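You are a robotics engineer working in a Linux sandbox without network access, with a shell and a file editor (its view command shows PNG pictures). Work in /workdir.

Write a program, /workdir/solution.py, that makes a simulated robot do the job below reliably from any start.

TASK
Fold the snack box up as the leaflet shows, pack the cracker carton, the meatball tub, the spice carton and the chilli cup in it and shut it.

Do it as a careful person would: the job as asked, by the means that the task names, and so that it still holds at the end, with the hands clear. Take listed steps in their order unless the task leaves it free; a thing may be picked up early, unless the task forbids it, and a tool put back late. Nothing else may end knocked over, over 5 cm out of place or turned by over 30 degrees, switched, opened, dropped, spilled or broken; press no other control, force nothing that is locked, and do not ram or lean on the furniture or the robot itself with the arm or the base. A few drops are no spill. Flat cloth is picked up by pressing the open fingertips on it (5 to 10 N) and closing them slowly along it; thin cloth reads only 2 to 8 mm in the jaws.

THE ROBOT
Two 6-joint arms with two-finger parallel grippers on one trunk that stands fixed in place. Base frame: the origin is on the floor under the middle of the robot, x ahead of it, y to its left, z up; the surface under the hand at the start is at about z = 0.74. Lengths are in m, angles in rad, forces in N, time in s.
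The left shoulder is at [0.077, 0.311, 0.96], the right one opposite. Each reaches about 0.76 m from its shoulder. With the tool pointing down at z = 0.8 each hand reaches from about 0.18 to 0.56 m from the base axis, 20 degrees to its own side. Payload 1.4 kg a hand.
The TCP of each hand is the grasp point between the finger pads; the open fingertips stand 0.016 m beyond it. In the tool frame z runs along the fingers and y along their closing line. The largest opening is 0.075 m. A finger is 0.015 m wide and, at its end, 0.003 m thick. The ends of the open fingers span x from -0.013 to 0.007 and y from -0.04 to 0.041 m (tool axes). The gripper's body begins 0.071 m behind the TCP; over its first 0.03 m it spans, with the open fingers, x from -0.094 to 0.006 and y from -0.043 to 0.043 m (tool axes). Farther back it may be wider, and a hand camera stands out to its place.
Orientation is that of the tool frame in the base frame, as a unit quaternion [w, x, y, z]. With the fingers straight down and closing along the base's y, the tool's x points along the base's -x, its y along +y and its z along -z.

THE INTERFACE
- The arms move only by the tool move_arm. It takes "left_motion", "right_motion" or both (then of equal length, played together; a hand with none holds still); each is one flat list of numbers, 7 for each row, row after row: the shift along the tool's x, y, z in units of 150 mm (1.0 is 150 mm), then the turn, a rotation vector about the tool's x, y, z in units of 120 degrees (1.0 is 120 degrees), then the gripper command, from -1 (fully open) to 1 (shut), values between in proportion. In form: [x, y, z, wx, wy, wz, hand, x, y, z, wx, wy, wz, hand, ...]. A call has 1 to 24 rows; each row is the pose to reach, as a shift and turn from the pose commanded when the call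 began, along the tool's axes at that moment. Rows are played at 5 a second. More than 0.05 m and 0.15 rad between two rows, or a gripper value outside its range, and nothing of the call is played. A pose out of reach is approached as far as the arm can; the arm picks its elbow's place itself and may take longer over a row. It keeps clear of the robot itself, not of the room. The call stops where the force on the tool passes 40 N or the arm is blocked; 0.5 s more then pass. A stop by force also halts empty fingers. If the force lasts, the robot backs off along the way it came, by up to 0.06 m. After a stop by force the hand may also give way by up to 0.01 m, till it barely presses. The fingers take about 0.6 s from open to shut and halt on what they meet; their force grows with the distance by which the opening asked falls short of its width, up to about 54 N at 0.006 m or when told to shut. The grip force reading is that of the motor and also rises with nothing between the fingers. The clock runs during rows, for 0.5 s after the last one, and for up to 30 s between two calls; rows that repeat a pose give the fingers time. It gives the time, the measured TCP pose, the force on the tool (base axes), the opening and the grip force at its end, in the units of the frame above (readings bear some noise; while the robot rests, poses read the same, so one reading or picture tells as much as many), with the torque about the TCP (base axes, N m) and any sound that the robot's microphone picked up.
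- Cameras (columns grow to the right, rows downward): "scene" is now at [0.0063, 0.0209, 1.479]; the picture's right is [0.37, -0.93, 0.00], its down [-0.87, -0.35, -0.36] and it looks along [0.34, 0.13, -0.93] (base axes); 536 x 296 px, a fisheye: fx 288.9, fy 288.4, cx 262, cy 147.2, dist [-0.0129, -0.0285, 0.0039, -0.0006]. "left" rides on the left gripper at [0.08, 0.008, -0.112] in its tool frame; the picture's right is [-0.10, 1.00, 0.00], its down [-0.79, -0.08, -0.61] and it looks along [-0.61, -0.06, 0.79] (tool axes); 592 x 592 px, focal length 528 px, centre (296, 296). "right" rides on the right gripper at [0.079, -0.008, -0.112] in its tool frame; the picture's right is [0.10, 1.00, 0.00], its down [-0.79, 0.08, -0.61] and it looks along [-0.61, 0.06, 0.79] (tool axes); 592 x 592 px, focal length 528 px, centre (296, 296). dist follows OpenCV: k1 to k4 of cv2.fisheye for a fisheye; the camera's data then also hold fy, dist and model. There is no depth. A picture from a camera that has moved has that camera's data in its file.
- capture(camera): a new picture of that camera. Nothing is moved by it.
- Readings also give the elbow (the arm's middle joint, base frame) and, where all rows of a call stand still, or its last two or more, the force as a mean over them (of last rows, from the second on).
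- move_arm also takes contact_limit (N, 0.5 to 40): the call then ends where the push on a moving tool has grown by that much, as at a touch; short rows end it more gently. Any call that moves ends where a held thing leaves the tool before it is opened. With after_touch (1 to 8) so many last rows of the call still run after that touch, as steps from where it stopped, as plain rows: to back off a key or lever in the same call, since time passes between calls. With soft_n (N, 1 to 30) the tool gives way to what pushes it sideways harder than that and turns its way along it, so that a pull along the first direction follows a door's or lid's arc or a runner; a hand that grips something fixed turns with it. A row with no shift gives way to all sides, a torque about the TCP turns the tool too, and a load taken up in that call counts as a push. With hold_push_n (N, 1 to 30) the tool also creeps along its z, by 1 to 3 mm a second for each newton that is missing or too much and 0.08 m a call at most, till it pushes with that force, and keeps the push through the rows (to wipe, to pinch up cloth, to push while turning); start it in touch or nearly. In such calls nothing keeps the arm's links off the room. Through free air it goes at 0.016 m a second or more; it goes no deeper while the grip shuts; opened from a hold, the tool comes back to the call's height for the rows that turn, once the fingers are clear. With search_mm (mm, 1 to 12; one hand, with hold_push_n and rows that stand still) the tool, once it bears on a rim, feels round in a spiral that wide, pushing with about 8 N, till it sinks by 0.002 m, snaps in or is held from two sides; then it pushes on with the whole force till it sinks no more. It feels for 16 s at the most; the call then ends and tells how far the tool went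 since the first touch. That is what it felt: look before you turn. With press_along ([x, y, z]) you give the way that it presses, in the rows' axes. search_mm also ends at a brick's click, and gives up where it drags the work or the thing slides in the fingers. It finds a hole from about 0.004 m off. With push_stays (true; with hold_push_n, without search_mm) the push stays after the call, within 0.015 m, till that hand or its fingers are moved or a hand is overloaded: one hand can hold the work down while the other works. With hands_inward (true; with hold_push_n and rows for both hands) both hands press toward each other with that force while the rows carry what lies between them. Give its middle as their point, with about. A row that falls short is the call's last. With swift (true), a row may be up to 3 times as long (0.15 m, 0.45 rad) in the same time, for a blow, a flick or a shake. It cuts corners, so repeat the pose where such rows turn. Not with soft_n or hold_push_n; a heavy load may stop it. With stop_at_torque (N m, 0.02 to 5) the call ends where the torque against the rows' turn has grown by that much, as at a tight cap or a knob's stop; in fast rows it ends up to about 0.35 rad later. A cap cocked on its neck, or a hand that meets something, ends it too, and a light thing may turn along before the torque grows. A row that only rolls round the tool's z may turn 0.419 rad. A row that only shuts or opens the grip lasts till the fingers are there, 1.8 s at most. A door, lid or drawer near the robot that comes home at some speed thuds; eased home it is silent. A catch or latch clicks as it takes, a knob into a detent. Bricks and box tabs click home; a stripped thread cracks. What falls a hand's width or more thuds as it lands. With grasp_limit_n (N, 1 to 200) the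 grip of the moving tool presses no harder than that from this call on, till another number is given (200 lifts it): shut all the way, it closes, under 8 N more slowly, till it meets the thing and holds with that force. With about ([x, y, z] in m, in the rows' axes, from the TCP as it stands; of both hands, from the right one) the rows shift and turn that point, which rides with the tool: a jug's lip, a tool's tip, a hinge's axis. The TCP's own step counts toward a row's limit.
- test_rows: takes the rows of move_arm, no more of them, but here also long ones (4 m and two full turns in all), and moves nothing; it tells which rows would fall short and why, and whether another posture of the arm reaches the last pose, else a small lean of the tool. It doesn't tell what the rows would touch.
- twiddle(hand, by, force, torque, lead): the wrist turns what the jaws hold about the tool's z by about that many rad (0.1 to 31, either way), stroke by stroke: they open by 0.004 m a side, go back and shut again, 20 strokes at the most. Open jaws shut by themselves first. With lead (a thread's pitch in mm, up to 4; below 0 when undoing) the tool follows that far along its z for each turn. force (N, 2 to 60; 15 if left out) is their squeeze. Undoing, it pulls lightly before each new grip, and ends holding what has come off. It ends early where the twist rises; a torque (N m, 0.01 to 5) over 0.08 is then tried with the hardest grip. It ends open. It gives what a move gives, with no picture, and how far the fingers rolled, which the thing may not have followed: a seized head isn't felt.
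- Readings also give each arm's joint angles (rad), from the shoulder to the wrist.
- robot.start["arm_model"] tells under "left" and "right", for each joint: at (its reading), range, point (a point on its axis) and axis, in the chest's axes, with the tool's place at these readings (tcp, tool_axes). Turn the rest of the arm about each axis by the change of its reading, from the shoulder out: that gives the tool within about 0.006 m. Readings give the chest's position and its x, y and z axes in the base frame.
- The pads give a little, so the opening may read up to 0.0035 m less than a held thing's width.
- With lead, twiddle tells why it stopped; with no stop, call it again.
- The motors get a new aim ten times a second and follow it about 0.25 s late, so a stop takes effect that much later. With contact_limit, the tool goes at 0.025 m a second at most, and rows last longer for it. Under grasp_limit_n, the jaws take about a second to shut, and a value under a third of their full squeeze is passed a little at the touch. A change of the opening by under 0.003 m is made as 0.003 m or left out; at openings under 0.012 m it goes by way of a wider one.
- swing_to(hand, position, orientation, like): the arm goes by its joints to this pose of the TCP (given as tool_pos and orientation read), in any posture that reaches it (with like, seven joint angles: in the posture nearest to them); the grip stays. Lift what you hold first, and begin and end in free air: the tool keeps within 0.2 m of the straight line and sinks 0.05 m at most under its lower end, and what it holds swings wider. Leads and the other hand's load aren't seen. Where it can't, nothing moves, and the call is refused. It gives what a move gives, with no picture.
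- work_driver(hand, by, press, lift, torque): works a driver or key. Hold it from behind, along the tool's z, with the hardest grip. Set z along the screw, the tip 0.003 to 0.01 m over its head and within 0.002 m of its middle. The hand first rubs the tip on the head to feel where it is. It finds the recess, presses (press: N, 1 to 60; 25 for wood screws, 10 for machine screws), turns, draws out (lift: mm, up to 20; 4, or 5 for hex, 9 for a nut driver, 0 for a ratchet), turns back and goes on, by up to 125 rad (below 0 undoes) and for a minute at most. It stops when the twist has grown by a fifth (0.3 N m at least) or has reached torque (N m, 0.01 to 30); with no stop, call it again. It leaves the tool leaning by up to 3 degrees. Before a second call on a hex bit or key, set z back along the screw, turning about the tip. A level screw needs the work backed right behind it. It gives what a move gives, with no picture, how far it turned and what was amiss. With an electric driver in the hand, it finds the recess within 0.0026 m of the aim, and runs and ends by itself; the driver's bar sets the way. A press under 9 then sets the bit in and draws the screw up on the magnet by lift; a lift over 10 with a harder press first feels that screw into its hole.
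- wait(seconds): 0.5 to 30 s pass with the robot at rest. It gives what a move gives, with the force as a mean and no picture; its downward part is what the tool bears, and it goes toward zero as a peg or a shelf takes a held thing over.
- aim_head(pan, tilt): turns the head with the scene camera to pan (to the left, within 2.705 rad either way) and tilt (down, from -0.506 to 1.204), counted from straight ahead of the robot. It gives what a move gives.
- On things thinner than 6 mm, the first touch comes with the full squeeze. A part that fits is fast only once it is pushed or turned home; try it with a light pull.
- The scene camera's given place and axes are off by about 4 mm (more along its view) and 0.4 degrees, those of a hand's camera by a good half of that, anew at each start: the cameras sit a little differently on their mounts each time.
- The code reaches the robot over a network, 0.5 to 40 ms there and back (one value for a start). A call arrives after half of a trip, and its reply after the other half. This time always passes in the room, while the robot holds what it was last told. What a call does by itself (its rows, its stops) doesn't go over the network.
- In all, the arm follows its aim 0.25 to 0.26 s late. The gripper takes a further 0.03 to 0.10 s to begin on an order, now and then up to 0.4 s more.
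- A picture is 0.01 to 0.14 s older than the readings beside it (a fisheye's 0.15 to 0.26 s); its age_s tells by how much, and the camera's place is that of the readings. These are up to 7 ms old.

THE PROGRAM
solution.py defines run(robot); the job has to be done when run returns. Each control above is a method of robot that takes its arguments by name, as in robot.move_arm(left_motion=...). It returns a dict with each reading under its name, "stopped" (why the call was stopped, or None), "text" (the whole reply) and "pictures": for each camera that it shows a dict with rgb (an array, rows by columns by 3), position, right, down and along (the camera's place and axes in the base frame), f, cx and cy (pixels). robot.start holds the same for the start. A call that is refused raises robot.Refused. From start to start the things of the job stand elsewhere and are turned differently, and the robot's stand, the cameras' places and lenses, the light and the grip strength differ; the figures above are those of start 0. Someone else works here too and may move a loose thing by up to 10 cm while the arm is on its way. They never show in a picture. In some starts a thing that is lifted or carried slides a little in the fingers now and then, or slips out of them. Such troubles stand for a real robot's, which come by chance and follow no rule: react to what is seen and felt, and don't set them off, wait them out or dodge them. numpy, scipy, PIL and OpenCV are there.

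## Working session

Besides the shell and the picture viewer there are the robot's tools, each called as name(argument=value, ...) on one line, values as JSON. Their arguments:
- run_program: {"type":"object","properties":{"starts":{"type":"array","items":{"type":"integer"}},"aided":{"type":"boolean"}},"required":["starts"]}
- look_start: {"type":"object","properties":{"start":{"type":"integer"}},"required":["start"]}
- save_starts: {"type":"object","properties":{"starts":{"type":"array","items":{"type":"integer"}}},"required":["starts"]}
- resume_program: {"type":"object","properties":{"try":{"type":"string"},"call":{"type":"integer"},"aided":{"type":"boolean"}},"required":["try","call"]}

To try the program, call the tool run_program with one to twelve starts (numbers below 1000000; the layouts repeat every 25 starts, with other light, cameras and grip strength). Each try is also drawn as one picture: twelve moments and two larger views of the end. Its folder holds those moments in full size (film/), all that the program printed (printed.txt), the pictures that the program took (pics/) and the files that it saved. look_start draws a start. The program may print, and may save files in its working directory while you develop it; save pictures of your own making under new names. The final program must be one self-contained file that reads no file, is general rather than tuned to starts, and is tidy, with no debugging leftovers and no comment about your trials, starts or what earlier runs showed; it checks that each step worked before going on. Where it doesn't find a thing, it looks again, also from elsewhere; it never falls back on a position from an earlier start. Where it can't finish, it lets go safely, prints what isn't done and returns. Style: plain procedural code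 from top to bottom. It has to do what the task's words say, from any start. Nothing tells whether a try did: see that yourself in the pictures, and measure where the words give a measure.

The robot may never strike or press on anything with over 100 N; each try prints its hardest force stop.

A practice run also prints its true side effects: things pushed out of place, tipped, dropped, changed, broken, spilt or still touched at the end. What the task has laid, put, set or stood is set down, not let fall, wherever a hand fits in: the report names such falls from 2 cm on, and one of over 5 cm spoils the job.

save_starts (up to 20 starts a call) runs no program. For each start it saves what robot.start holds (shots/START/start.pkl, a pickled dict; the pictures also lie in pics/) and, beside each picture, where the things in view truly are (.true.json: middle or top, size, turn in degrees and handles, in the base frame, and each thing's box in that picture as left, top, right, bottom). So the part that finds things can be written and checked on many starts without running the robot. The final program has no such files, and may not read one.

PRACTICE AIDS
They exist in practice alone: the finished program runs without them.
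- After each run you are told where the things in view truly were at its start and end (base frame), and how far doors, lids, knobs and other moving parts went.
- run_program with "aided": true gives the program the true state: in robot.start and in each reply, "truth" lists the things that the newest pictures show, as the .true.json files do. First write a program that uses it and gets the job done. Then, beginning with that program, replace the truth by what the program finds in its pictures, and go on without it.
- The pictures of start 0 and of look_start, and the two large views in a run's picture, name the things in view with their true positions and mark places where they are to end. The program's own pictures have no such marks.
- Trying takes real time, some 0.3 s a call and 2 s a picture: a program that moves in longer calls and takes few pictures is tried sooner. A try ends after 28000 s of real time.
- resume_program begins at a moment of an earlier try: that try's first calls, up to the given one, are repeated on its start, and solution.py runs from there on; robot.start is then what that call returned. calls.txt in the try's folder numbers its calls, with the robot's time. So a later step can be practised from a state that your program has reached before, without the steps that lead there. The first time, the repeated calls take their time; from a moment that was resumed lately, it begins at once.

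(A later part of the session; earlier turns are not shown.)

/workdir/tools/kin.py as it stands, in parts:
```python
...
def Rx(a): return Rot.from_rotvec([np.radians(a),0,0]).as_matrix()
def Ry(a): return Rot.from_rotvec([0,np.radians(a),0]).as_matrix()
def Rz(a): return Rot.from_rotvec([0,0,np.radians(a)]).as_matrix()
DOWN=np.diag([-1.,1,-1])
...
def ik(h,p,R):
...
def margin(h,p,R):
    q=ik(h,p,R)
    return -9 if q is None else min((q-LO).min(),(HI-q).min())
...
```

View /workdir/tmp/a.png

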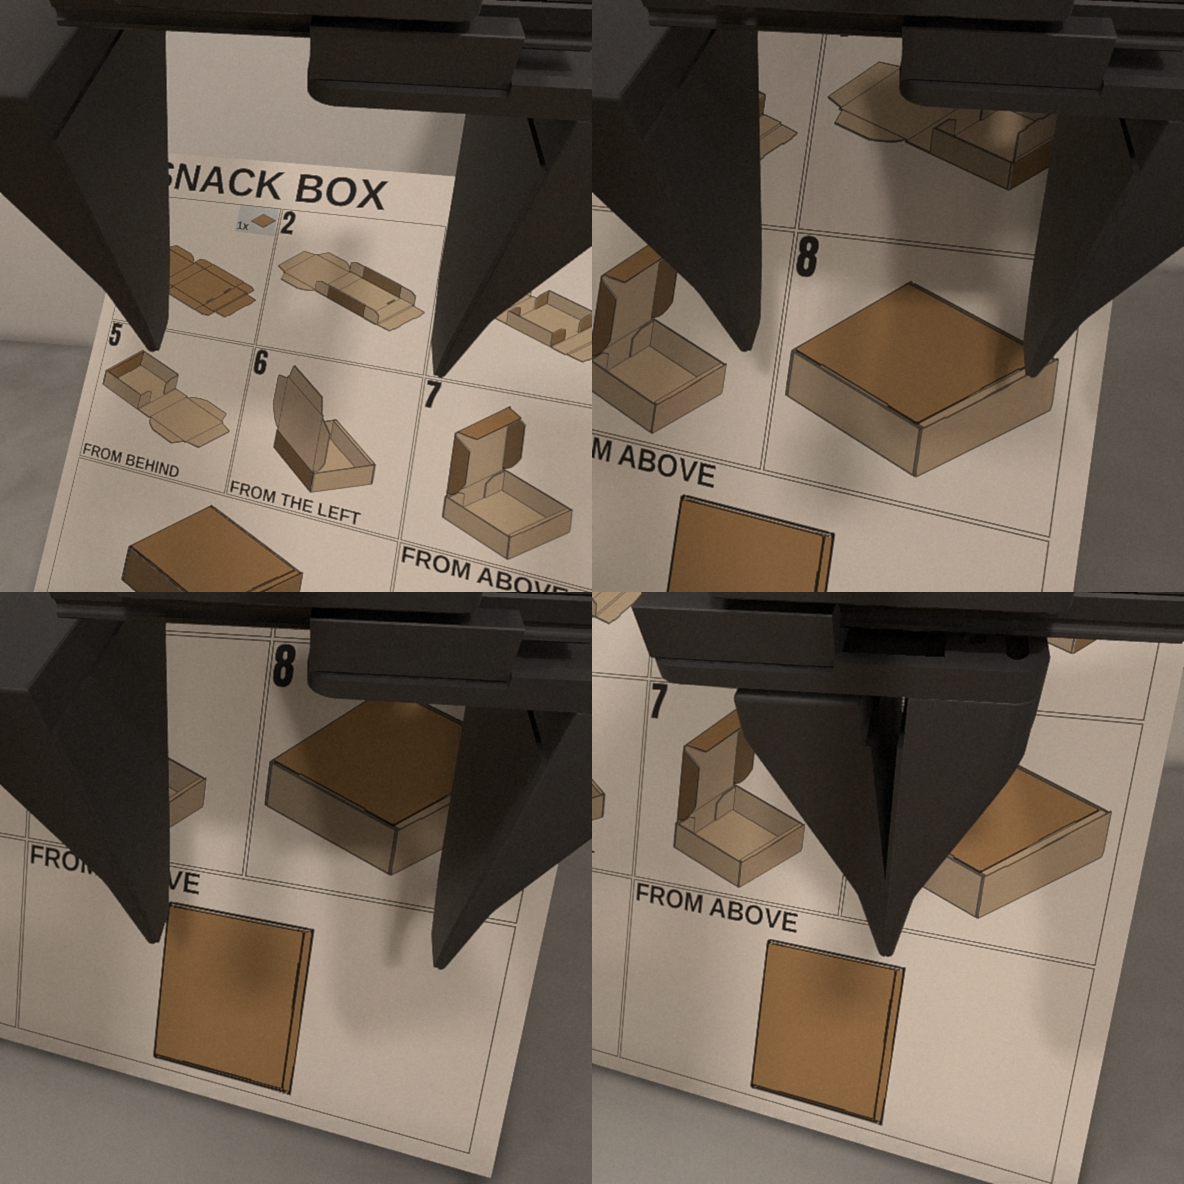

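```bash
cd /workdir; pip list 2>/dev/null | head -30; which gcc g++ cc; mkdir -p exp
cat > exp/lib.py <<'E'
import numpy as np, json, time, os, sys, pickle
from scipy.spatial.transform import Rotation as Rot
sys.path.insert(0,'/workdir/tools')
from kin import *
np.set_printoptions(precision=4,suppress=True,linewidth=200)
def quat(R):
    q=Rot.from_matrix(R).as_quat(); return [float(q[3]),float(q[0]),float(q[1]),float(q[2])]
def mat(q): return Rot.from_quat([q[1],q[2],q[3],q[0]]).as_matrix()
def rv(R): return Rot.from_matrix(R).as_rotvec()
def ex(v): return Rot.from_rotvec(v).as_matrix()
class S: pass
S.log=[]; S.cmd={}; S.n=0; S.truth={}
def begin(robot,state=None):
    S.robot=robot; S.r=robot.start
    sys.stdout=open('log.txt','w',buffering=1)
    for h in ('left','right'):
        S.cmd[h]=(np.array(S.r[h+'_tool_pos']),mat(S.r[h+'_orientation']),S.r[h+'_gripper_width'])
    if state:
        L=pickle.load(open(f'/workdir/runs/{state[0]}/log.pkl','rb'))
        e=[x for x in L if x['n']==state[1]][0]; S.cmd=dict(e['cmd']); S.n=state[1]; S.truth=dict(e['alltruth']); S.log=[x for x in L if x['n']<=state[1]]
    for t in S.r.get('truth',[]): S.truth[t['name']]=t
def note(r,kind):
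    S.n+=1
    if 'left_tool_pos' in r: S.r=r
    for t in r.get('truth',[]): S.truth[t['name']]=t
    e={k:v for k,v in r.items() if k not in('pictures','arm_model')}
    e['cams']={c:{k:v for k,v in p.items() if k!='rgb'} for c,p in r.get('pictures',{}).items()}
    e.update(n=S.n,kind=kind,cmd=dict(S.cmd),alltruth=dict(S.truth)); S.log.append(e)
    return r
def end(): pickle.dump(S.log,open('log.pkl','wb'))
def pose(h): return np.array(S.r[h+'_tool_pos']),mat(S.r[h+'_orientation'])
def swing(h,p,R):
    try: r=S.robot.swing_to(hand=h,position=[float(v) for v in p],orientation=quat(R))
    except S.robot.Refused as e:
        S.n+=1; print('refused',e); return None
    S.cmd[h]=(np.array(p,float),R,S.cmd[h][2]); return note(r,'swing')
def cap(c): return note(S.robot.capture(camera=c),'cap')
def head(pan,tilt): return note(S.robot.aim_head(pan=pan,tilt=tilt),'head')
def wait(s): return note(S.robot.wait(seconds=s),'wait')
def play(paths,**kw):
    n=max(len(v) for v in paths.values())
    for i in range(0,n,24):
        a={};last={}
        for h,v in paths.items():
            v=(v+[v[-1]]*(n-len(v)))[i:i+24]; p0,R0,_=S.cmd[h]; rows=[]
            for p,R,g in v: rows+=[*((p-p0)@R0/0.15),*(rv(R0.T@R)/np.radians(120)),float(np.clip(1-2*g/0.075,-1,1))]
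            a[h+'_motion']=[float(x) for x in rows]; last[h]=v[-1]
        r=S.robot.move_arm(**a,**kw); S.cmd.update(last); note(r,'move')
        if r['stopped']:
            print('STOP',S.n,r['stopped'])
            for h in paths: S.cmd[h]=(*pose(h),last[h][2])
            break
    return r
def seg(a,b,step=0.03,turn=0.13,n=None):
    w=rv(a[1].T@b[1])
    n=n or max(1,int(np.ceil(max(np.linalg.norm(b[0]-a[0])/step,np.linalg.norm(w)/turn))))
    return [(a[0]+(b[0]-a[0])*t,a[1]@ex(w*t),a[2]+(b[2]-a[2])*t) for t in np.arange(1,n+1)/n]
def path(h,pts,**k):
    out=[];a=S.cmd[h]
    for b in pts:
        b=(np.array(b[0],float) if b[0] is not None else a[0],b[1] if b[1] is not None else a[1],b[2] if len(b)>2 and b[2] is not None else a[2])
        out+=seg(a,b,**k);a=b
    return out
def go(h,p=None,R=None,g=None,step=0.03,turn=0.13,n=None,hold=0,**kw):
    v=path(h,[(p,R,g)],step=step,turn=turn,n=n)
    return play({h:v+[v[-1]]*hold},**kw)
def show(h,tag=''):
    p,R=pose(h); c=S.cmd[h]
    print(S.n,tag,h[0],'p',(p*1000).round(1),'err',((p-c[0])*1000).round(1),'rot',np.degrees(rv(R@c[1].T)).round(1),'F',S.r[h+'_wrist_force'],'w',S.r[h+'_gripper_width'],S.r[h+'_grasp_force'])
SH={'right side':'Sn','left side':'Sf','right front ear':'Efn','left front ear':'Eff','right back ear':'Ebn','left back ear':'Ebf','front wall':'FW','wall top':'WT','inner wall':'IW','back wall':'BW','lid':'L','lid flap':'LF','right lid wing':'Wn','left lid wing':'Wf'}
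def angles(r):
    T={t['name']:t for t in r.get('truth',[])}
    s=' '.join(f"{v}={T['snack box '+k]['now']:.0f}" for k,v in SH.items() if 'snack box '+k in T)
    b=T.get('snack box')
    return s+(f" box {b['centre']} {b['yaw']} t{b['tilt']}" if b else '')
def boxframe():
    b=S.truth['snack box']; c=np.array(b['centre']); c[2]=0.74
    return c,Rz(b['yaw']-180)
E
cat > exp/e1.py <<'E'
import sys; sys.path.insert(0,'/workdir/exp')
from lib import *
def run(robot):
    begin(robot)
    try:
        PL=([0.25,0.5,1.0],Rz(45)@Ry(-15)@DOWN);PR=([0.2,-0.6,1.0],Rz(-65)@Ry(-15)@DOWN)
        swing('left',*PL);swing('right',*PR)
        head(-0.3,1.05);cap('scene')
        c,B=boxframe(); rng=np.random.default_rng(1)
        for h,N in (('right',30),('left',16)):
            s=1 if h=='left' else -1
            k=0
            while k<N:
                tg=c+B@np.array([rng.uniform(-.1,.1),rng.uniform(-.2,.12),0])
                az=np.degrees(np.arctan2(tg[1]-0.3*s,tg[0]-0.06))
                R=Rz(az)@Ry(rng.uniform(-55,25))@Rx(rng.uniform(-35,35))@DOWN@Rz(rng.uniform(-100,100))
                look=R@np.array([-0.45,0,0.89])
                if look[2]>-0.6: continue
                cam=tg-look*rng.uniform(0.22,0.34); p=cam-R@np.array([0.08,0,-0.112])
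                if p[2]<0.80 or p[0]>c[0]+0.12 or p[0]<0.22 or margin(h,p,R)<0.1: continue
                if k==0: swing(h,p,R)
                else:
                    v=path(h,[(p,R)],step=0.04)
                    if min(margin(h,a,b) for a,b,_ in v)<0.05: continue
                    play({h:v})
                show(h);cap(h);k+=1
            swing(h,*(PL if h=='left' else PR))
    finally: end()
E
cp exp/e1.py solution.py
```

```text
which: no gcc in (/usr/local/sbin:/usr/local/bin:/usr/sbin:/usr/bin:/sbin:/bin)
which: no g++ in (/usr/local/sbin:/usr/local/bin:/usr/sbin:/usr/bin:/sbin:/bin)
which: no cc in (/usr/local/sbin:/usr/local/bin:/usr/sbin:/usr/bin:/sbin:/bin)
```

run_program(starts=[4], aided=true)

```text
start 4: the program ran to its end; ended at 127 s after 98 calls; force stops 0; side effects: none; picture: runs/007_start4/film.png
truly, at the start (base frame, m): snack box middle [0.392, -0.187, 0.741], turned -180.0 degrees; cracker carton middle [0.344, 0.103, 0.761], turned 144.0 degrees; snack box inside top [0.392, -0.189, 0.743], turned -180.0 degrees; meatball tub middle [0.513, 0.233, 0.762], turned 144.0 degrees; spice carton middle [0.437, 0.128, 0.76], turned 144.0 degrees; chilli cup middle [0.414, 0.225, 0.761], turned 144.0 degrees; snack box right front ear middle [0.275, -0.08, 0.741], turned to -0.0 degrees (shut 90.0, open 0.0); snack box right side middle [0.275, -0.187, 0.741], turned to 0.0 degrees (shut 90.0, open 0.0); goods board middle [0.426, 0.173, 0.746], turned 144.0 degrees; snack box front wall middle [0.391, -0.081, 0.741], turned to -0.0 degrees (shut 90.0, open 0.0); snack box wall top middle [0.391, -0.053, 0.741], turned to -0.0 degrees (shut 90.0, open 0.0); snack box inner wall middle [0.391, -0.025,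 0.741], turned to -0.0 degrees (shut 90.0, open 0.0); snack box right back ear middle [0.276, -0.293, 0.741], turned to 0.0 degrees (shut 90.0, open 0.0); snack box back wall middle [0.392, -0.293, 0.741], turned to -0.0 degrees (shut 90.0, open 0.0); snack box left front ear middle [0.507, -0.079, 0.741], turned to -0.0 degrees (shut 90.0, open 0.0); snack box left side middle [0.508, -0.186, 0.741], turned to 0.0 degrees (shut 90.0, open 0.0)
truly, at the end (base frame, m): snack box middle [0.392, -0.187, 0.741], turned -180.0 degrees; cracker carton middle [0.344, 0.103, 0.761], turned 144.0 degrees; snack box inside top [0.392, -0.189, 0.743], turned -180.0 degrees; meatball tub middle [0.513, 0.233, 0.762], turned 144.0 degrees; spice carton middle [0.437, 0.128, 0.76], turned 144.0 degrees; chilli cup middle [0.414, 0.225, 0.761], turned 144.0 degrees; snack box right lid wing middle [0.287, -0.398, 0.741], turned to 0.0 degrees (shut 90.0, open 0.0); snack box lid flap middle [0.393, -0.491, 0.741], turned to 0.0 degrees (shut 90.0, open 0.0); snack box lid middle [0.392, -0.394, 0.741], turned to 0.0 degrees (shut 90.0, open 0.0); snack box right back ear middle [0.276, -0.293, 0.741], turned to 0.0 degrees (shut 90.0, open 0.0); snack box back wall middle [0.392, -0.293, 0.741], turned to -0.0 degrees (shut 90.0, open 0.0); snack box left lid wing middle [0.498, -0.397, 0.741], turned to 0.0 degrees (shut 90.0, open 0.0); goods board middle [0.426, 0.173, 0.746], turned 144.0 degrees
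truly, parts that move: snack box right front ear turns from 90 (shut) to 0 (open) degrees: -0 at the start, -0 to -0 on the way, -0 at the end; snack box right side turns from 90 (shut) to 0 (open) degrees: 0 at the start, 0 to 0 on the way, 0 at the end; snack box front wall turns from 90 (shut) to 0 (open) degrees: -0 at the start, -0 to -0 on the way, -0 at the end; snack box wall top turns from 90 (shut) to 0 (open) degrees: -0 at the start, -0 to -0 on the way, -0 at the end; snack box inner wall turns from 90 (shut) to 0 (open) degrees: -0 at the start, -0 to -0 on the way, -0 at the end; snack box right back ear turns from 90 (shut) to 0 (open) degrees: 0 at the start, 0 to 0 on the way, 0 at the end; snack box back wall turns from 90 (shut) to 0 (open) degrees: -0 at the start, -0 to -0 on the way, -0 at the end; snack box left front ear turns from 90 (shut) to 0 (open) degrees: -0 at the start, -0 to -0 on the way, -0 at the end
```

```bash
cd /workdir; cut -c1-150 runs/007_start4/log.txt | sed -n '1,14p;31,40p'; python3 -c "
import cv2,numpy as np,glob
fs=sorted(glob.glob('runs/007_start4/pics/*_right.png'))[1:21]
ims=[cv2.resize(cv2.imread(f),(296,296),interpolation=cv2.INTER_AREA) for f in fs]
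for i,f in zip(ims,fs): cv2.putText(i,f[-13:-10],(5,290),0,0.6,(0,255,255),1)
cv2.imwrite('tmp/a.png',np.vstack([np.hstack(ims[i*5:i*5+5]) for i in range(4)]))"
```

```text
5  r p [ 362.2 -211.1  889.6] err [ 0.8 -0.9 -0.6] rot [-0.1  0.2 -0.8] F [2.7, 0.8, 1.4] w 0.075 0.1
7  r p [ 386.8 -262.8  840.9] err [0.3 0.1 1.9] rot [-0.  -0.5  0.8] F [-2.8, -0.6, 0.8] w 0.075 0.0
9  r p [ 331.8 -245.3  910.1] err [ 1.5 -1.4 -2.3] rot [-0.3  0.3 -0.5] F [6.9, 0.6, 0.5] w 0.075 0.1
11  r p [ 355.7 -118.5  865. ] err [-0.4 -0.2  1.7] rot [0.7 0.2 0.1] F [-4.5, -3.4, -0.5] w 0.075 0.0
13  r p [ 432.2 -132.6  893.8] err [ 0.1 -0.1 -2.8] rot [-0.5 -0.1 -0.1] F [2.7, 4.2, 0.3] w 0.075 0.1
15  r p [412.5 -62.7 830.9] err [-0.8  0.4 -2.2] rot [-0.3  0.1  0.6] F [4.6, 3.3, -0.2] w 0.075 0.1
17  r p [ 359.3 -273.8  839.4] err [-0.3  2.4 -2.9] rot [ 0.4  0.7 -0. ] F [4.3, 3.5, -2.1] w 0.075 0.1
19  r p [ 243.4 -235.9  843.8] err [ 3.7 -2.  -0.1] rot [-2.9  0.5  1.3] F [3.2, 0.4, 0.2] w 0.075 0.0
21  r p [ 450.5 -162.3  842.9] err [ 2.7  1.9 -2.5] rot [-1.8 -0.3  1.1] F [-11.4, -5.9, -0.5] w 0.075 0.0
23  r p [ 370.5 -261.3  852.4] err [ 5.   1.9 -1.7] rot [-1.7  0.6  0.7] F [3.0, 2.8, -0.4] w 0.075 0.0
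25  r p [ 353.6 -298.5  843.2] err [4.6 0.4 1.1] rot [-2.7  0.7  1.4] F [3.9, 0.9, -0.3] w 0.075 0.3
27  r p [ 376.8 -120.6  861.9] err [ 1.6  0.4 -2.5] rot [-1.8 -0.4  0.7] F [-5.1, -3.8, -0.6] w 0.075 0.1
29  r p [406.  -91.1 890.8] err [ 2.1  3.4 -4.3] rot [-2.5 -0.8  1.5] F [-6.3, -1.4, -0.8] w 0.075 0.0
31  r p [ 410.1 -134.1  813.3] err [ 1.3 -0.5 -8.9] rot [-2.2  0.9  0.4] F [1.7, 1.1, -1.4] w 0.075 0.1
66  l p [385.   23.4 849.8] err [ 3.4 -0.4  6.6] rot [-0.3 -0.9  0.3] F [1.2, -0.6, 2.0] w 0.075 0.0
68  l p [299.3 -56.1 813.4] err [ 2.3 -3.3  5.7] rot [-0.7 -0.6 -0.2] F [1.6, -1.0, 0.5] w 0.075 0.0
70  l p [382.  -59.4 882.9] err [0.9 0.2 4.2] rot [-0.4 -0.2  0.3] F [-1.3, 2.3, -0.3] w 0.075 0.1
72  l p [ 344.5 -113.6  825.3] err [ 0.5 -2.4  6.8] rot [-0.6  0.1  0.2] F [1.4, -0.9, 2.1] w 0.075 0.1
74  l p [365.7 -90.8 916.5] err [-0.9 -0.1 -7.2] rot [ 1.   0.2 -0.6] F [10.2, -7.5, 1.1] w 0.075 0.0
76  l p [419.3 -28.  852.7] err [-0.8  1.3 -6.9] rot [0.8 0.6 0.3] F [3.7, -2.0, -0.9] w 0.075 0.2
78  l p [ 279.4 -124.6  849.1] err [ 0.5  1.6 -5.7] rot [0.6 0.5 0.4] F [3.9, -8.6, -0.5] w 0.075 0.1
80  l p [309.9 -15.  852.3] err [ 0.5 -1.2 -1.7] rot [ 0.3 -0.3 -0.2] F [-0.1, 0.0, 1.4] w 0.075 0.1
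82  l p [427.7 -29.4 845.8] err [-1.7 -2.5  6.4] rot [-0.7 -0.5 -0.1] F [-8.5, 2.2, 0.8] w 0.075 0.0
84  l p [425.8 -72.  821.8] err [-0.1  2.1 -7.5] rot [0.5 0.8 0.5] F [1.9, -4.6, 0.2] w 0.075 0.1
```

View /workdir/tmp/a.png

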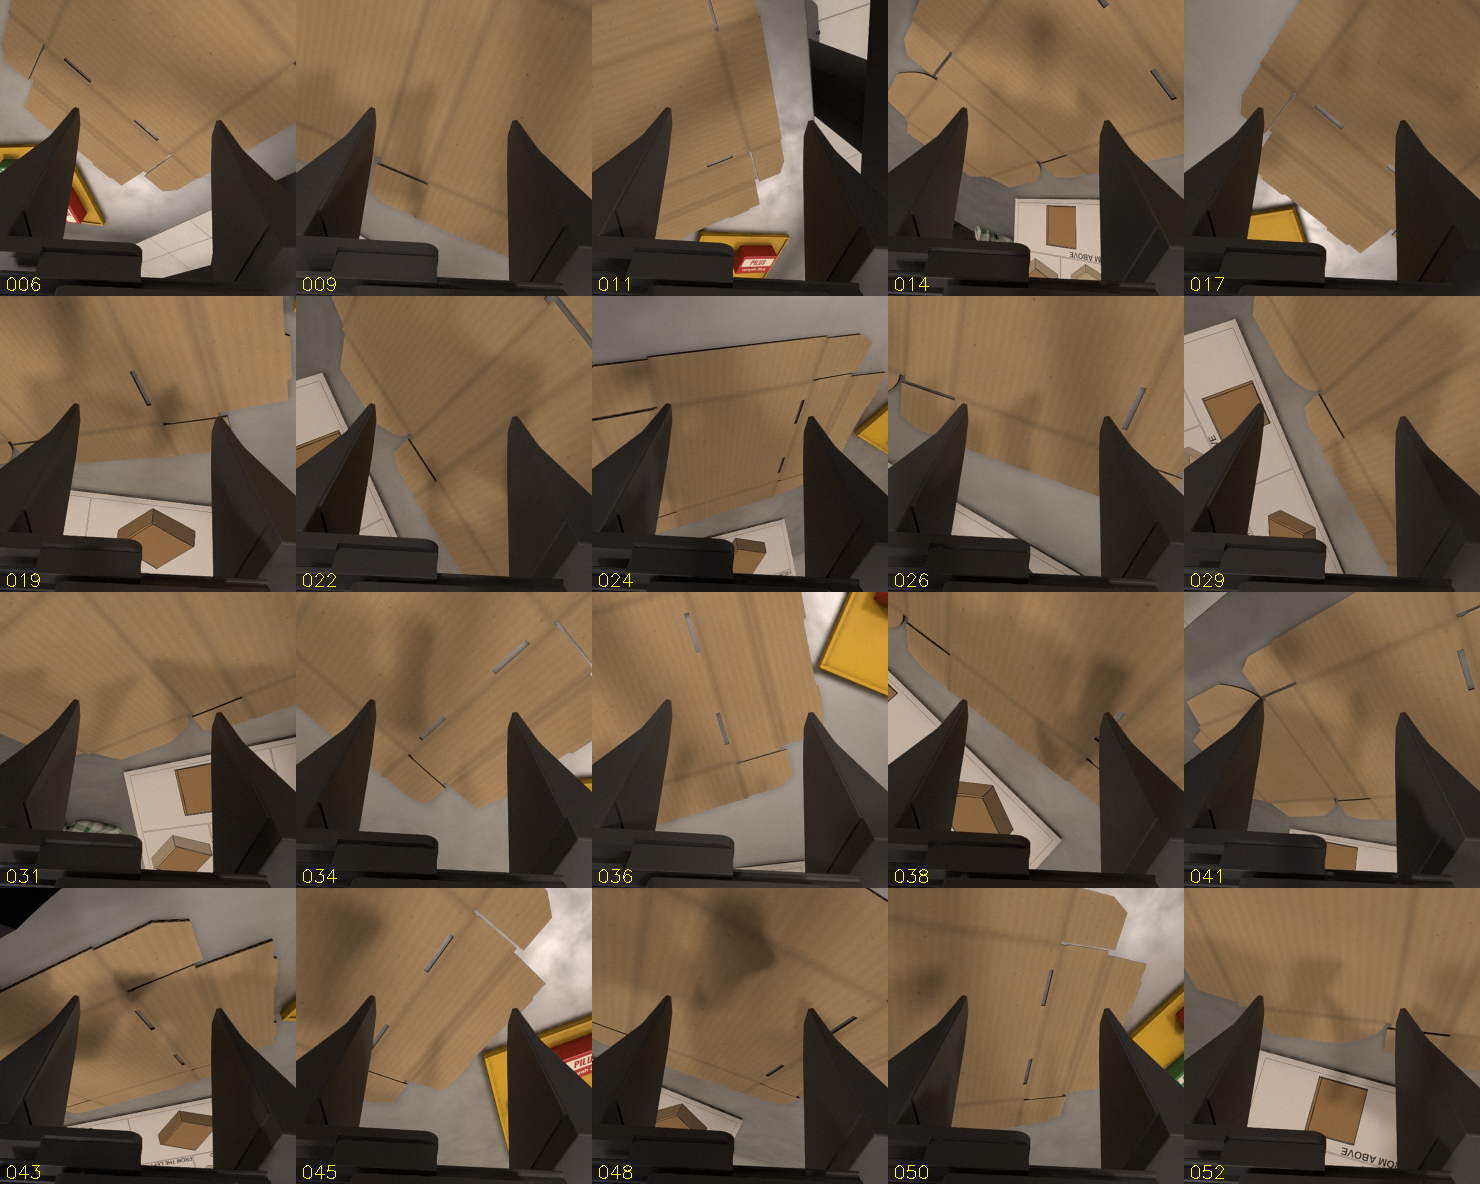

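```bash
cd /workdir; cat > tools/dv.py <<'E'
import numpy as np,cv2,json,glob,pickle,sys,os
sys.path.insert(0,'/workdir/tools')
from kin import *
np.set_printoptions(precision=3,suppress=True,linewidth=200)
def mat(q): return Rot.from_quat([q[1],q[2],q[3],q[0]]).as_matrix()
def rv(R): return Rot.from_matrix(R).as_rotvec()
def ex(v): return Rot.from_rotvec(v).as_matrix()
def load(f):
    c=json.load(open(f[:-4]+'.json')); c={k:(np.array(v) if isinstance(v,list) else v) for k,v in c.items()}
    c['rgb']=cv2.imread(f)[:,:,::-1].copy(); c['file']=f; return c
def axes(c):
    u,_,v=np.linalg.svd(np.c_[c['right'],c['down'],c['along']]); return u@v
def proj(c,P,pos=None,A=None):
    q=(np.asarray(P)-(c['position'] if pos is None else pos))@(axes(c) if A is None else A)
    if 'dist' in c:
        r=np.hypot(q[...,0],q[...,1]); t=np.arctan2(r,q[...,2]); k=c['dist']; d=t*(1+k[0]*t**2+k[1]*t**4+k[2]*t**6+k[3]*t**8)/np.maximum(r,1e-9)
        return np.stack([c['cx']+c['f']*q[...,0]*d,c['cy']+c['fy']*q[...,1]*d],-1)
    z=np.maximum(q[...,2],1e-3)
    return np.stack([c['cx']+c['f']*q[...,0]/z,c['cy']+c['f']*q[...,1]/z],-1)
def rect(c,o,B,xr,yr,res,z=0.002,pos=None,A=None):
    # picture: up=+x, left=+y
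    X,Y=np.meshgrid(np.arange(xr[1],xr[0],-res),np.arange(yr[1],yr[0],-res),indexing='ij')
    P=np.stack([X,Y,0*X+z],-1)@B.T+o
    uv=(proj(c,P,pos,A)-0.5).astype(np.float32)
    return cv2.remap(c['rgb'],uv[...,0],uv[...,1],cv2.INTER_CUBIC)
def save(im,f='/workdir/tmp/a.png'): cv2.imwrite(f,np.ascontiguousarray(im[:,:,::-1]))
def grid(ims,n):
    ims=list(ims)
    while len(ims)%n: ims.append(0*ims[0])
    return np.vstack([np.hstack(ims[i:i+n]) for i in range(0,len(ims),n)])
E
python3 - <<'E'
import sys; sys.path.insert(0,'/workdir/tools')
from dv import *
L=pickle.load(open('runs/007_start4/log.pkl','rb'))
for e in L:
    if e['kind']=='move' and e['n']<24: print(e['n'],[l for l in e['text'].split('\n') if not l.startswith(('left_','right_','chest','head'))], [k for k in e if k not in L[0]])
o=np.array([0.392,-0.187,0.74]);B=Rz(0.2)
ims=[]
for f in ['005_start4/pics/004_scene','005_start4/pics/015_right','005_start4/pics/017_right','007_start4/pics/024_right']:
    im=rect(load(f'runs/{f}.png'),o,B,(-.17,.17),(-.35,.21),0.0007)
    for x in (-91.5,91.5): cv2.line(im,(0,int((170-x)/.7)),(800,int((170-x)/.7)),(0,0,255),1)
    for y in (-284,-130.6,-81.5,81.5,130.6): cv2.line(im,(int((210-y)/.7),0),(int((210-y)/.7),600),(0,0,255),1)
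    ims.append(im)
save(grid(ims,2))
E
```

```text
7 ['time_s: 10.0', "right joints allow a turn about the tool's z of: [2.094, -2.094]"] ["right joints allow a turn about the tool's z of"]
9 ['time_s: 12.4', "right joints allow a turn about the tool's z of: [3.142, -1.047]"] ["right joints allow a turn about the tool's z of"]
11 ['time_s: 16.6', "right joints allow a turn about the tool's z of: [0.524, -3.665]"] ["right joints allow a turn about the tool's z of"]
13 ['time_s: 21.8', "right joints allow a turn about the tool's z of: [3.665, -0.524]"] ["right joints allow a turn about the tool's z of"]
15 ['time_s: 26.4', "right joints allow a turn about the tool's z of: [0.873, -3.316]"] ["right joints allow a turn about the tool's z of"]
17 ['time_s: 29.0', "right joints allow a turn about the tool's z of: [2.269, -1.92]"] ["right joints allow a turn about the tool's z of"]
19 ['time_s: 31.8', "right hand out of reach, approached as far as the arm can: row 11 (row 11: the arm would meet the robot's body; short by 0.004 m and 0.052 rad)", "right joints allow a turn about the tool's z of: [1.571, -2.269]"] ['right hand out of reach, approached as far as the arm can', "right joints allow a turn about the tool's z of"]
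21 ['time_s: 33.9', "right joints allow a turn about the tool's z of: [1.745, -2.269]"] ["right joints allow a turn about the tool's z of"]
23 ['time_s: 35.9', "right joints allow a turn about the tool's z of: [2.443, -1.92]"] ["right joints allow a turn about the tool's z of"]
```

View /workdir/tmp/a.png

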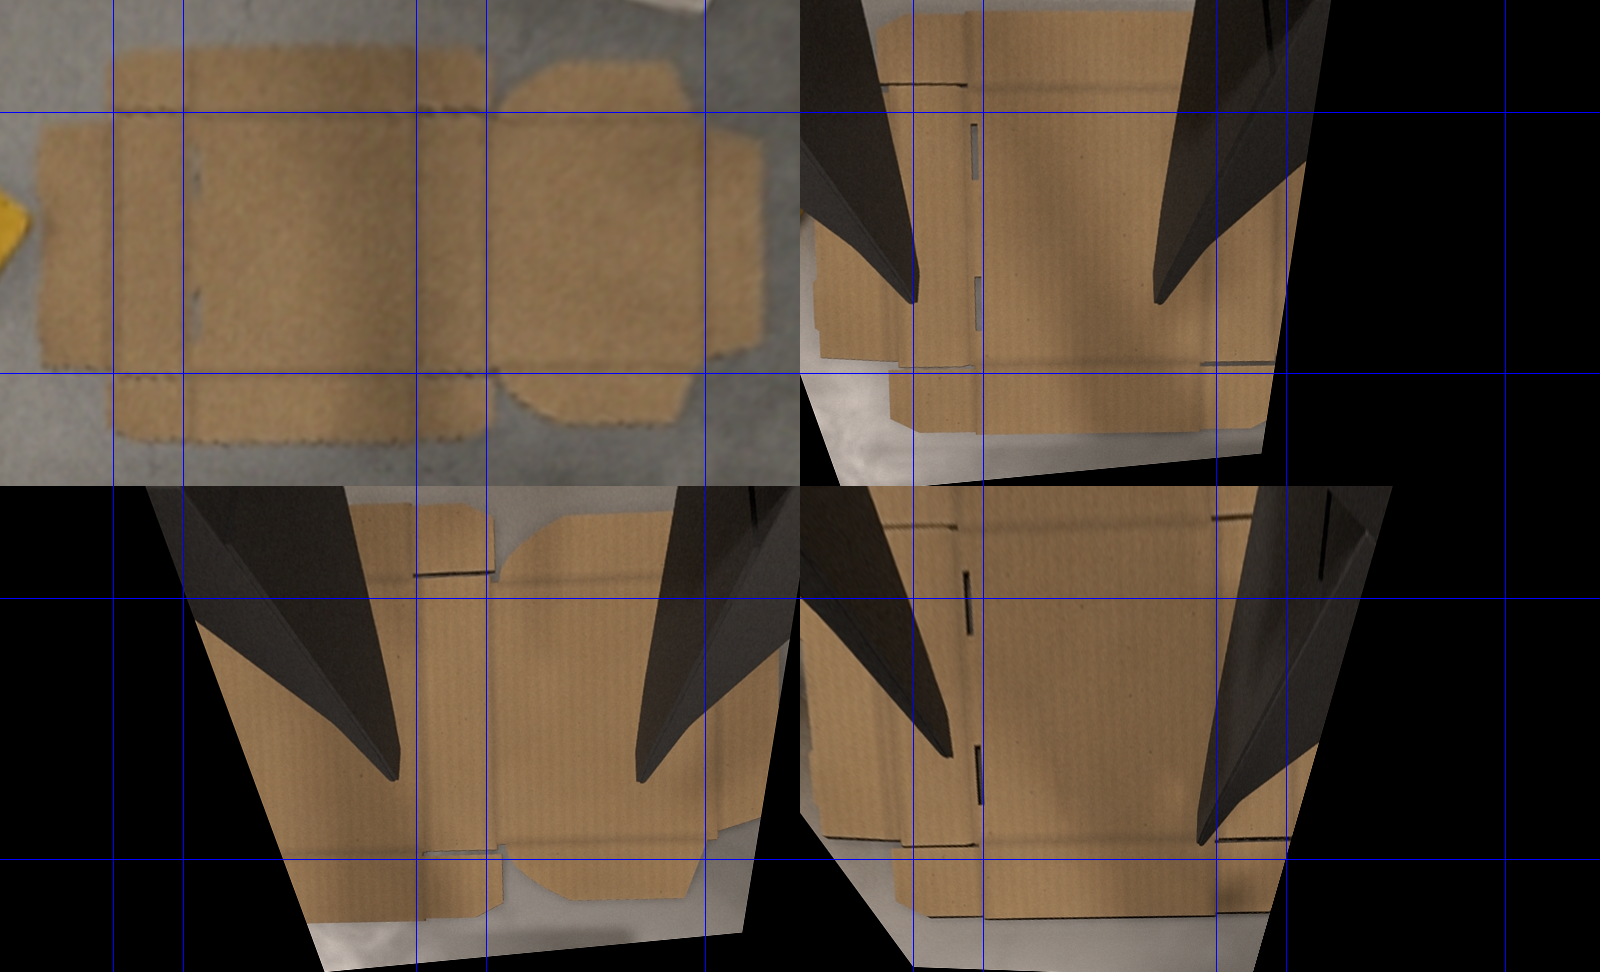

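```bash
cd /workdir; cat > tools/flatfit.py <<'E'
from dv import *
from scipy.optimize import least_squares
from scipy.ndimage import map_coordinates
HALF=[(0,182),(28,182),(28,185.7),(66,185.7),(66,182),(87,182),(87,137.5),(92,137.5),(92,136.8),(130,136.8),(139.5,117),(139.5,78.2),(141,78.2),(141,-78.2),(139,-78.2),(139,-115),(130,-133.2),(92,-133.2),(88,-133.2),(88,-137),(100,-143),(113,-158),(124,-182),(124,-263),(88,-277),(88,-284),(82,-284),(73,-324.5),(0,-324.5)]
def sdf(half):
    poly=np.array(half+[(-x,y) for x,y in half[::-1]],float)
    m=np.zeros((1600,2400),np.uint8); cv2.fillPoly(m,[np.round(np.c_[(poly[:,1]+400)*4,(poly[:,0]+200)*4]*16).astype(np.int32)],1,shift=4)
    m=np.pad(m,((0,0),(0,400)))
    return (cv2.distanceTransform(1-m,cv2.DIST_L2,5)-cv2.distanceTransform(m,cv2.DIST_L2,5))/4
D=sdf(HALF)
def contour(c):
    im=cv2.GaussianBlur(c['rgb'].astype(np.float32),(0,0),1.0); s=im.sum(2)+1
    b=(im[...,0]-im[...,2])/s; g=(im[...,1]-im[...,2])/s
    card=(b>0.14)&(b<0.33)&(s>130)&(g>0.3*b)
    grey=(b<0.1)&(s>200)
    n,l,st,_=cv2.connectedComponentsWithStats(card.astype(np.uint8)); card=l==1+np.argmax(st[1:,4])
    card=cv2.morphologyEx(card.astype(np.uint8),cv2.MORPH_CLOSE,np.ones((13,13),np.uint8))
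    cs=max(cv2.findContours(card,cv2.RETR_EXTERNAL,cv2.CHAIN_APPROX_NONE)[0],key=len)[:,0]
    near=cv2.dilate(cv2.erode(grey.astype(np.uint8),np.ones((3,3),np.uint8)),np.ones((13,13),np.uint8))
    cs=cs[(near[cs[:,1],cs[:,0]]>0)&(cs.min(1)>3)&(cs.max(1)<588)]
    return cs[::2]+0.5
def fit(c,o,B,pos=None,A=None):
    uv=contour(c); A0=axes(c) if A is None else A; p0=c['position'] if pos is None else pos
    d=np.c_[(uv[:,0]-c['cx'])/c['f'],(uv[:,1]-c['cy'])/c['f'],np.ones(len(uv))]
    piv=p0+A0@np.array([0,-0.005,0.137])
    def P(x):
        E=ex(x[3:]); return piv+E@(p0-piv)+x[:3],E@A0
    def res(x,sc):
        p,A=P(x); r=d@A.T; t=(0.742-p[2])/np.minimum(r[:,2],-0.05); q=((p+r*t[:,None])-o)@B*1000
        e=map_coordinates(D,[(q[:,0]+200)*4,(q[:,1]+400)*4],order=1,mode='nearest')*0.25/t
        return np.r_[np.sign(e)*sc*np.sqrt(np.log1p((e/sc)**2)),x[:3]/0.01*2,x[3:]/0.07*2]
    x=np.zeros(6)
    for sc in (20,6,2,1): x=least_squares(res,x,args=(sc,),x_scale=[.01]*3+[.05]*3,diff_step=None).x
    e=res(x,1)[:-6]
    return (*P(x),np.mean(abs(e)<1),len(e))
E
python3 - <<'E'
import sys; sys.path.insert(0,'/workdir/tools')
from flatfit import *
o=np.array([0.392,-0.187,0.74]);B=Rz(0.2)
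ims=[]
for f in ['005_start4/pics/015_right','005_start4/pics/017_right']:
    c=load(f'runs/{f}.png'); p,A,q,n=fit(c,o,B); print(q,n,(p-c['position'])*1000,np.degrees(rv(A@axes(c).T)))
    yr=(-.01,.2) if '015' in f else (-.335,-.06)
    im=rect(c,o,B,(-.15,.15),yr,0.0003,pos=p,A=A)
    for x in range(-150,150,10):
      for y in range(-330,200,10):
        cv2.circle(im,(int((yr[1]*1000-y)/.3),int((150-x)/.3)),2 if x%50==0 and y%50==0 else 0,(0,0,255),-1)
    ims.append(im)
save(np.hstack(ims))
E
```

```text
0.953405017921147 558 [ 5.339 -3.896  1.542] [-1.027  2.61  -0.79 ]
0.7523629489603024 529 [ 24.612 -18.193  10.29 ] [ 4.455  5.921 -0.161]
```

View /workdir/tmp/a.png

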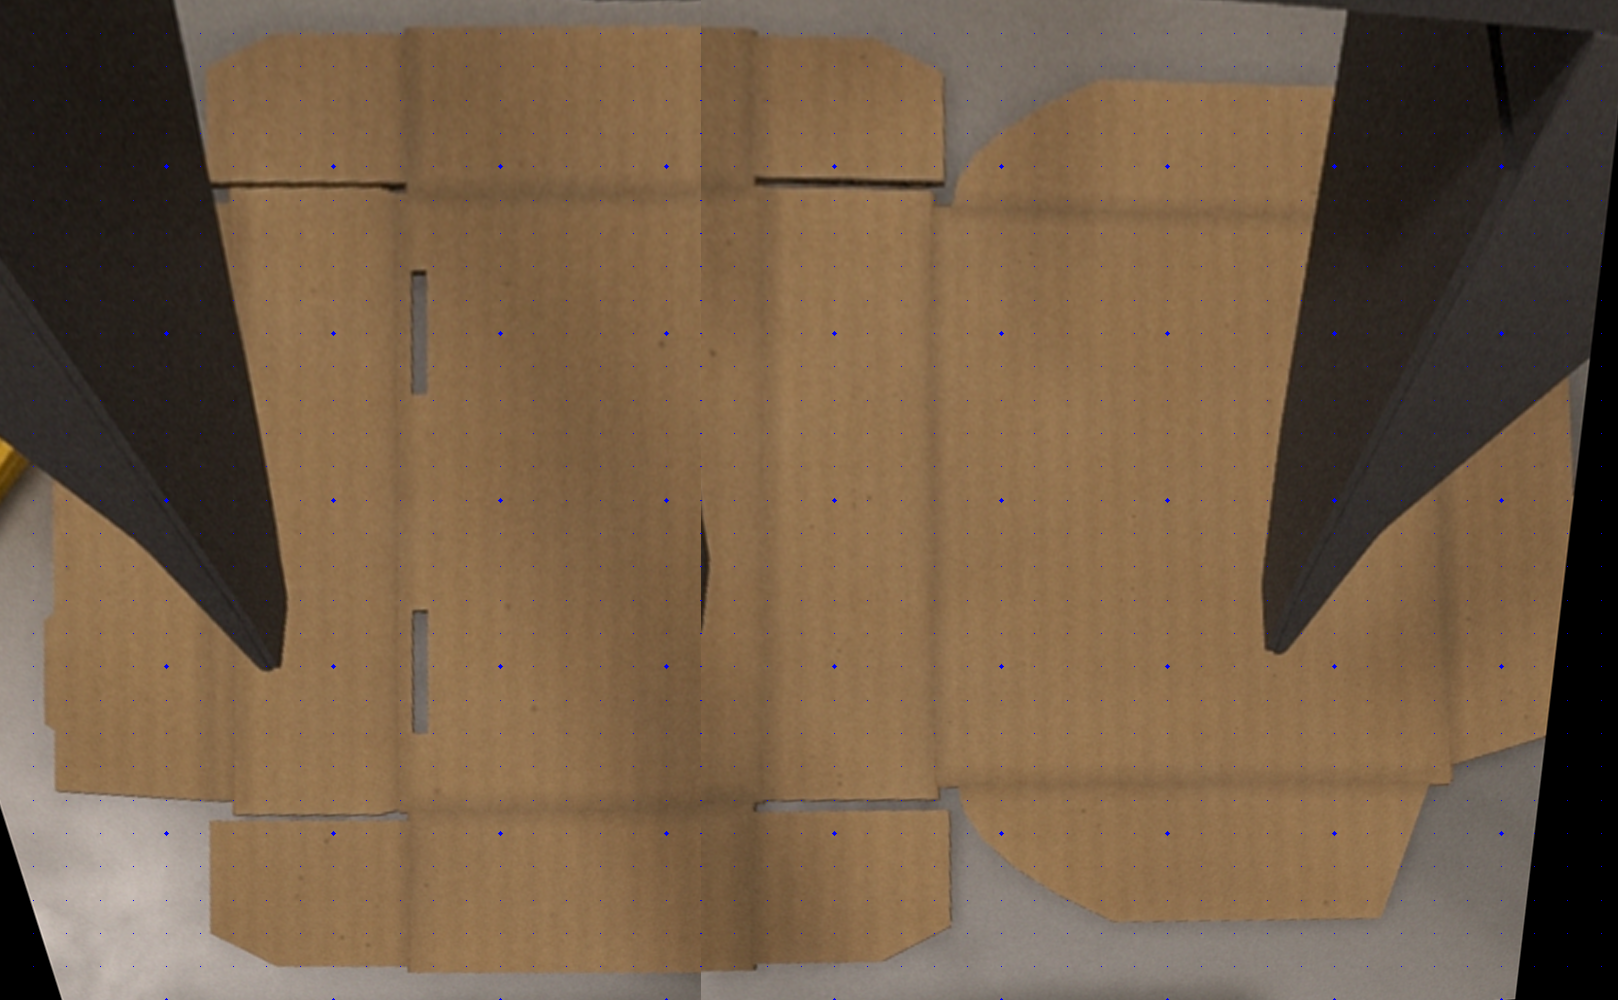

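```bash
cd /workdir; python3 - <<'E'
import re
s=open('tools/flatfit.py').read()
s=re.sub(r"HALF=.*\n","HALF=[(0,183.3),(34,183.3),(35,186.2),(67.5,186.2),(68.5,183.3),(87.3,183.3),(89.8,137),(130.3,137),(139.8,117),(139.8,78.2),(141.2,78.2),(141.2,-78.2),(139.5,-78.2),(139.5,-114.5),(130,-133.3),(87,-133.3),(87,-137),(98,-141.5),(107,-151),(117,-166),(124,-183),(124,-264),(87,-277.5),(87,-284),(80,-284),(69,-324.5),(0,-324.5)]\n",s)
open('tools/flatfit.py','w').write(s)
E
cat > tools/cal1.py <<'E'
from flatfit import *
run=sys.argv[1]
L=pickle.load(open(f'runs/{run}/log.pkl','rb'))
b=L[-1]['alltruth']['snack box']; o=np.array(b['centre']);o[2]=.74;B=Rz(b['yaw']-180)
out=[]
for h in ('right','left'):
    fs=sorted(glob.glob(f'runs/{run}/pics/*_{h}.png'))[1:]
    es=[e for e in L if e['kind']=='cap' and h in e['cams']]
    for f,e in zip(fs,es):
        c=load(f)
        try: p,A,q,n=fit(c,o,B)
        except Exception as x: continue
        E=A@axes(c).T; R=mat(e[h+'_orientation']); tcp=np.array(e[h+'_tool_pos'])
        dt=p+E@(tcp-c['position'])-tcp; j=np.array(e[h+'_joint angles'])[[0,1,3,4,5,6]]
        out.append((h,f,e,p,A,q,n))
        if q>0.8 and n>150: print(f[-13:-4],f'{q:.2f}',n,'tcp',(dt*1000).round(1),'w base',np.degrees(rv(E)).round(1),'w tool',np.degrees(R.T@rv(E)).round(1),j.round(2))
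pickle.dump(out,open('tmp/cal.pkl','wb'))
E
python3 tools/cal1.py 007_start4
```

```text
Traceback (most recent call last):
  File "/workdir/tools/cal1.py", line 13, in <module>
    E=A@axes(c).T; R=mat(e[h+'_orientation']); tcp=np.array(e[h+'_tool_pos'])
                         ~^^^^^^^^^^^^^^^^^^
KeyError: 'right_orientation'
```

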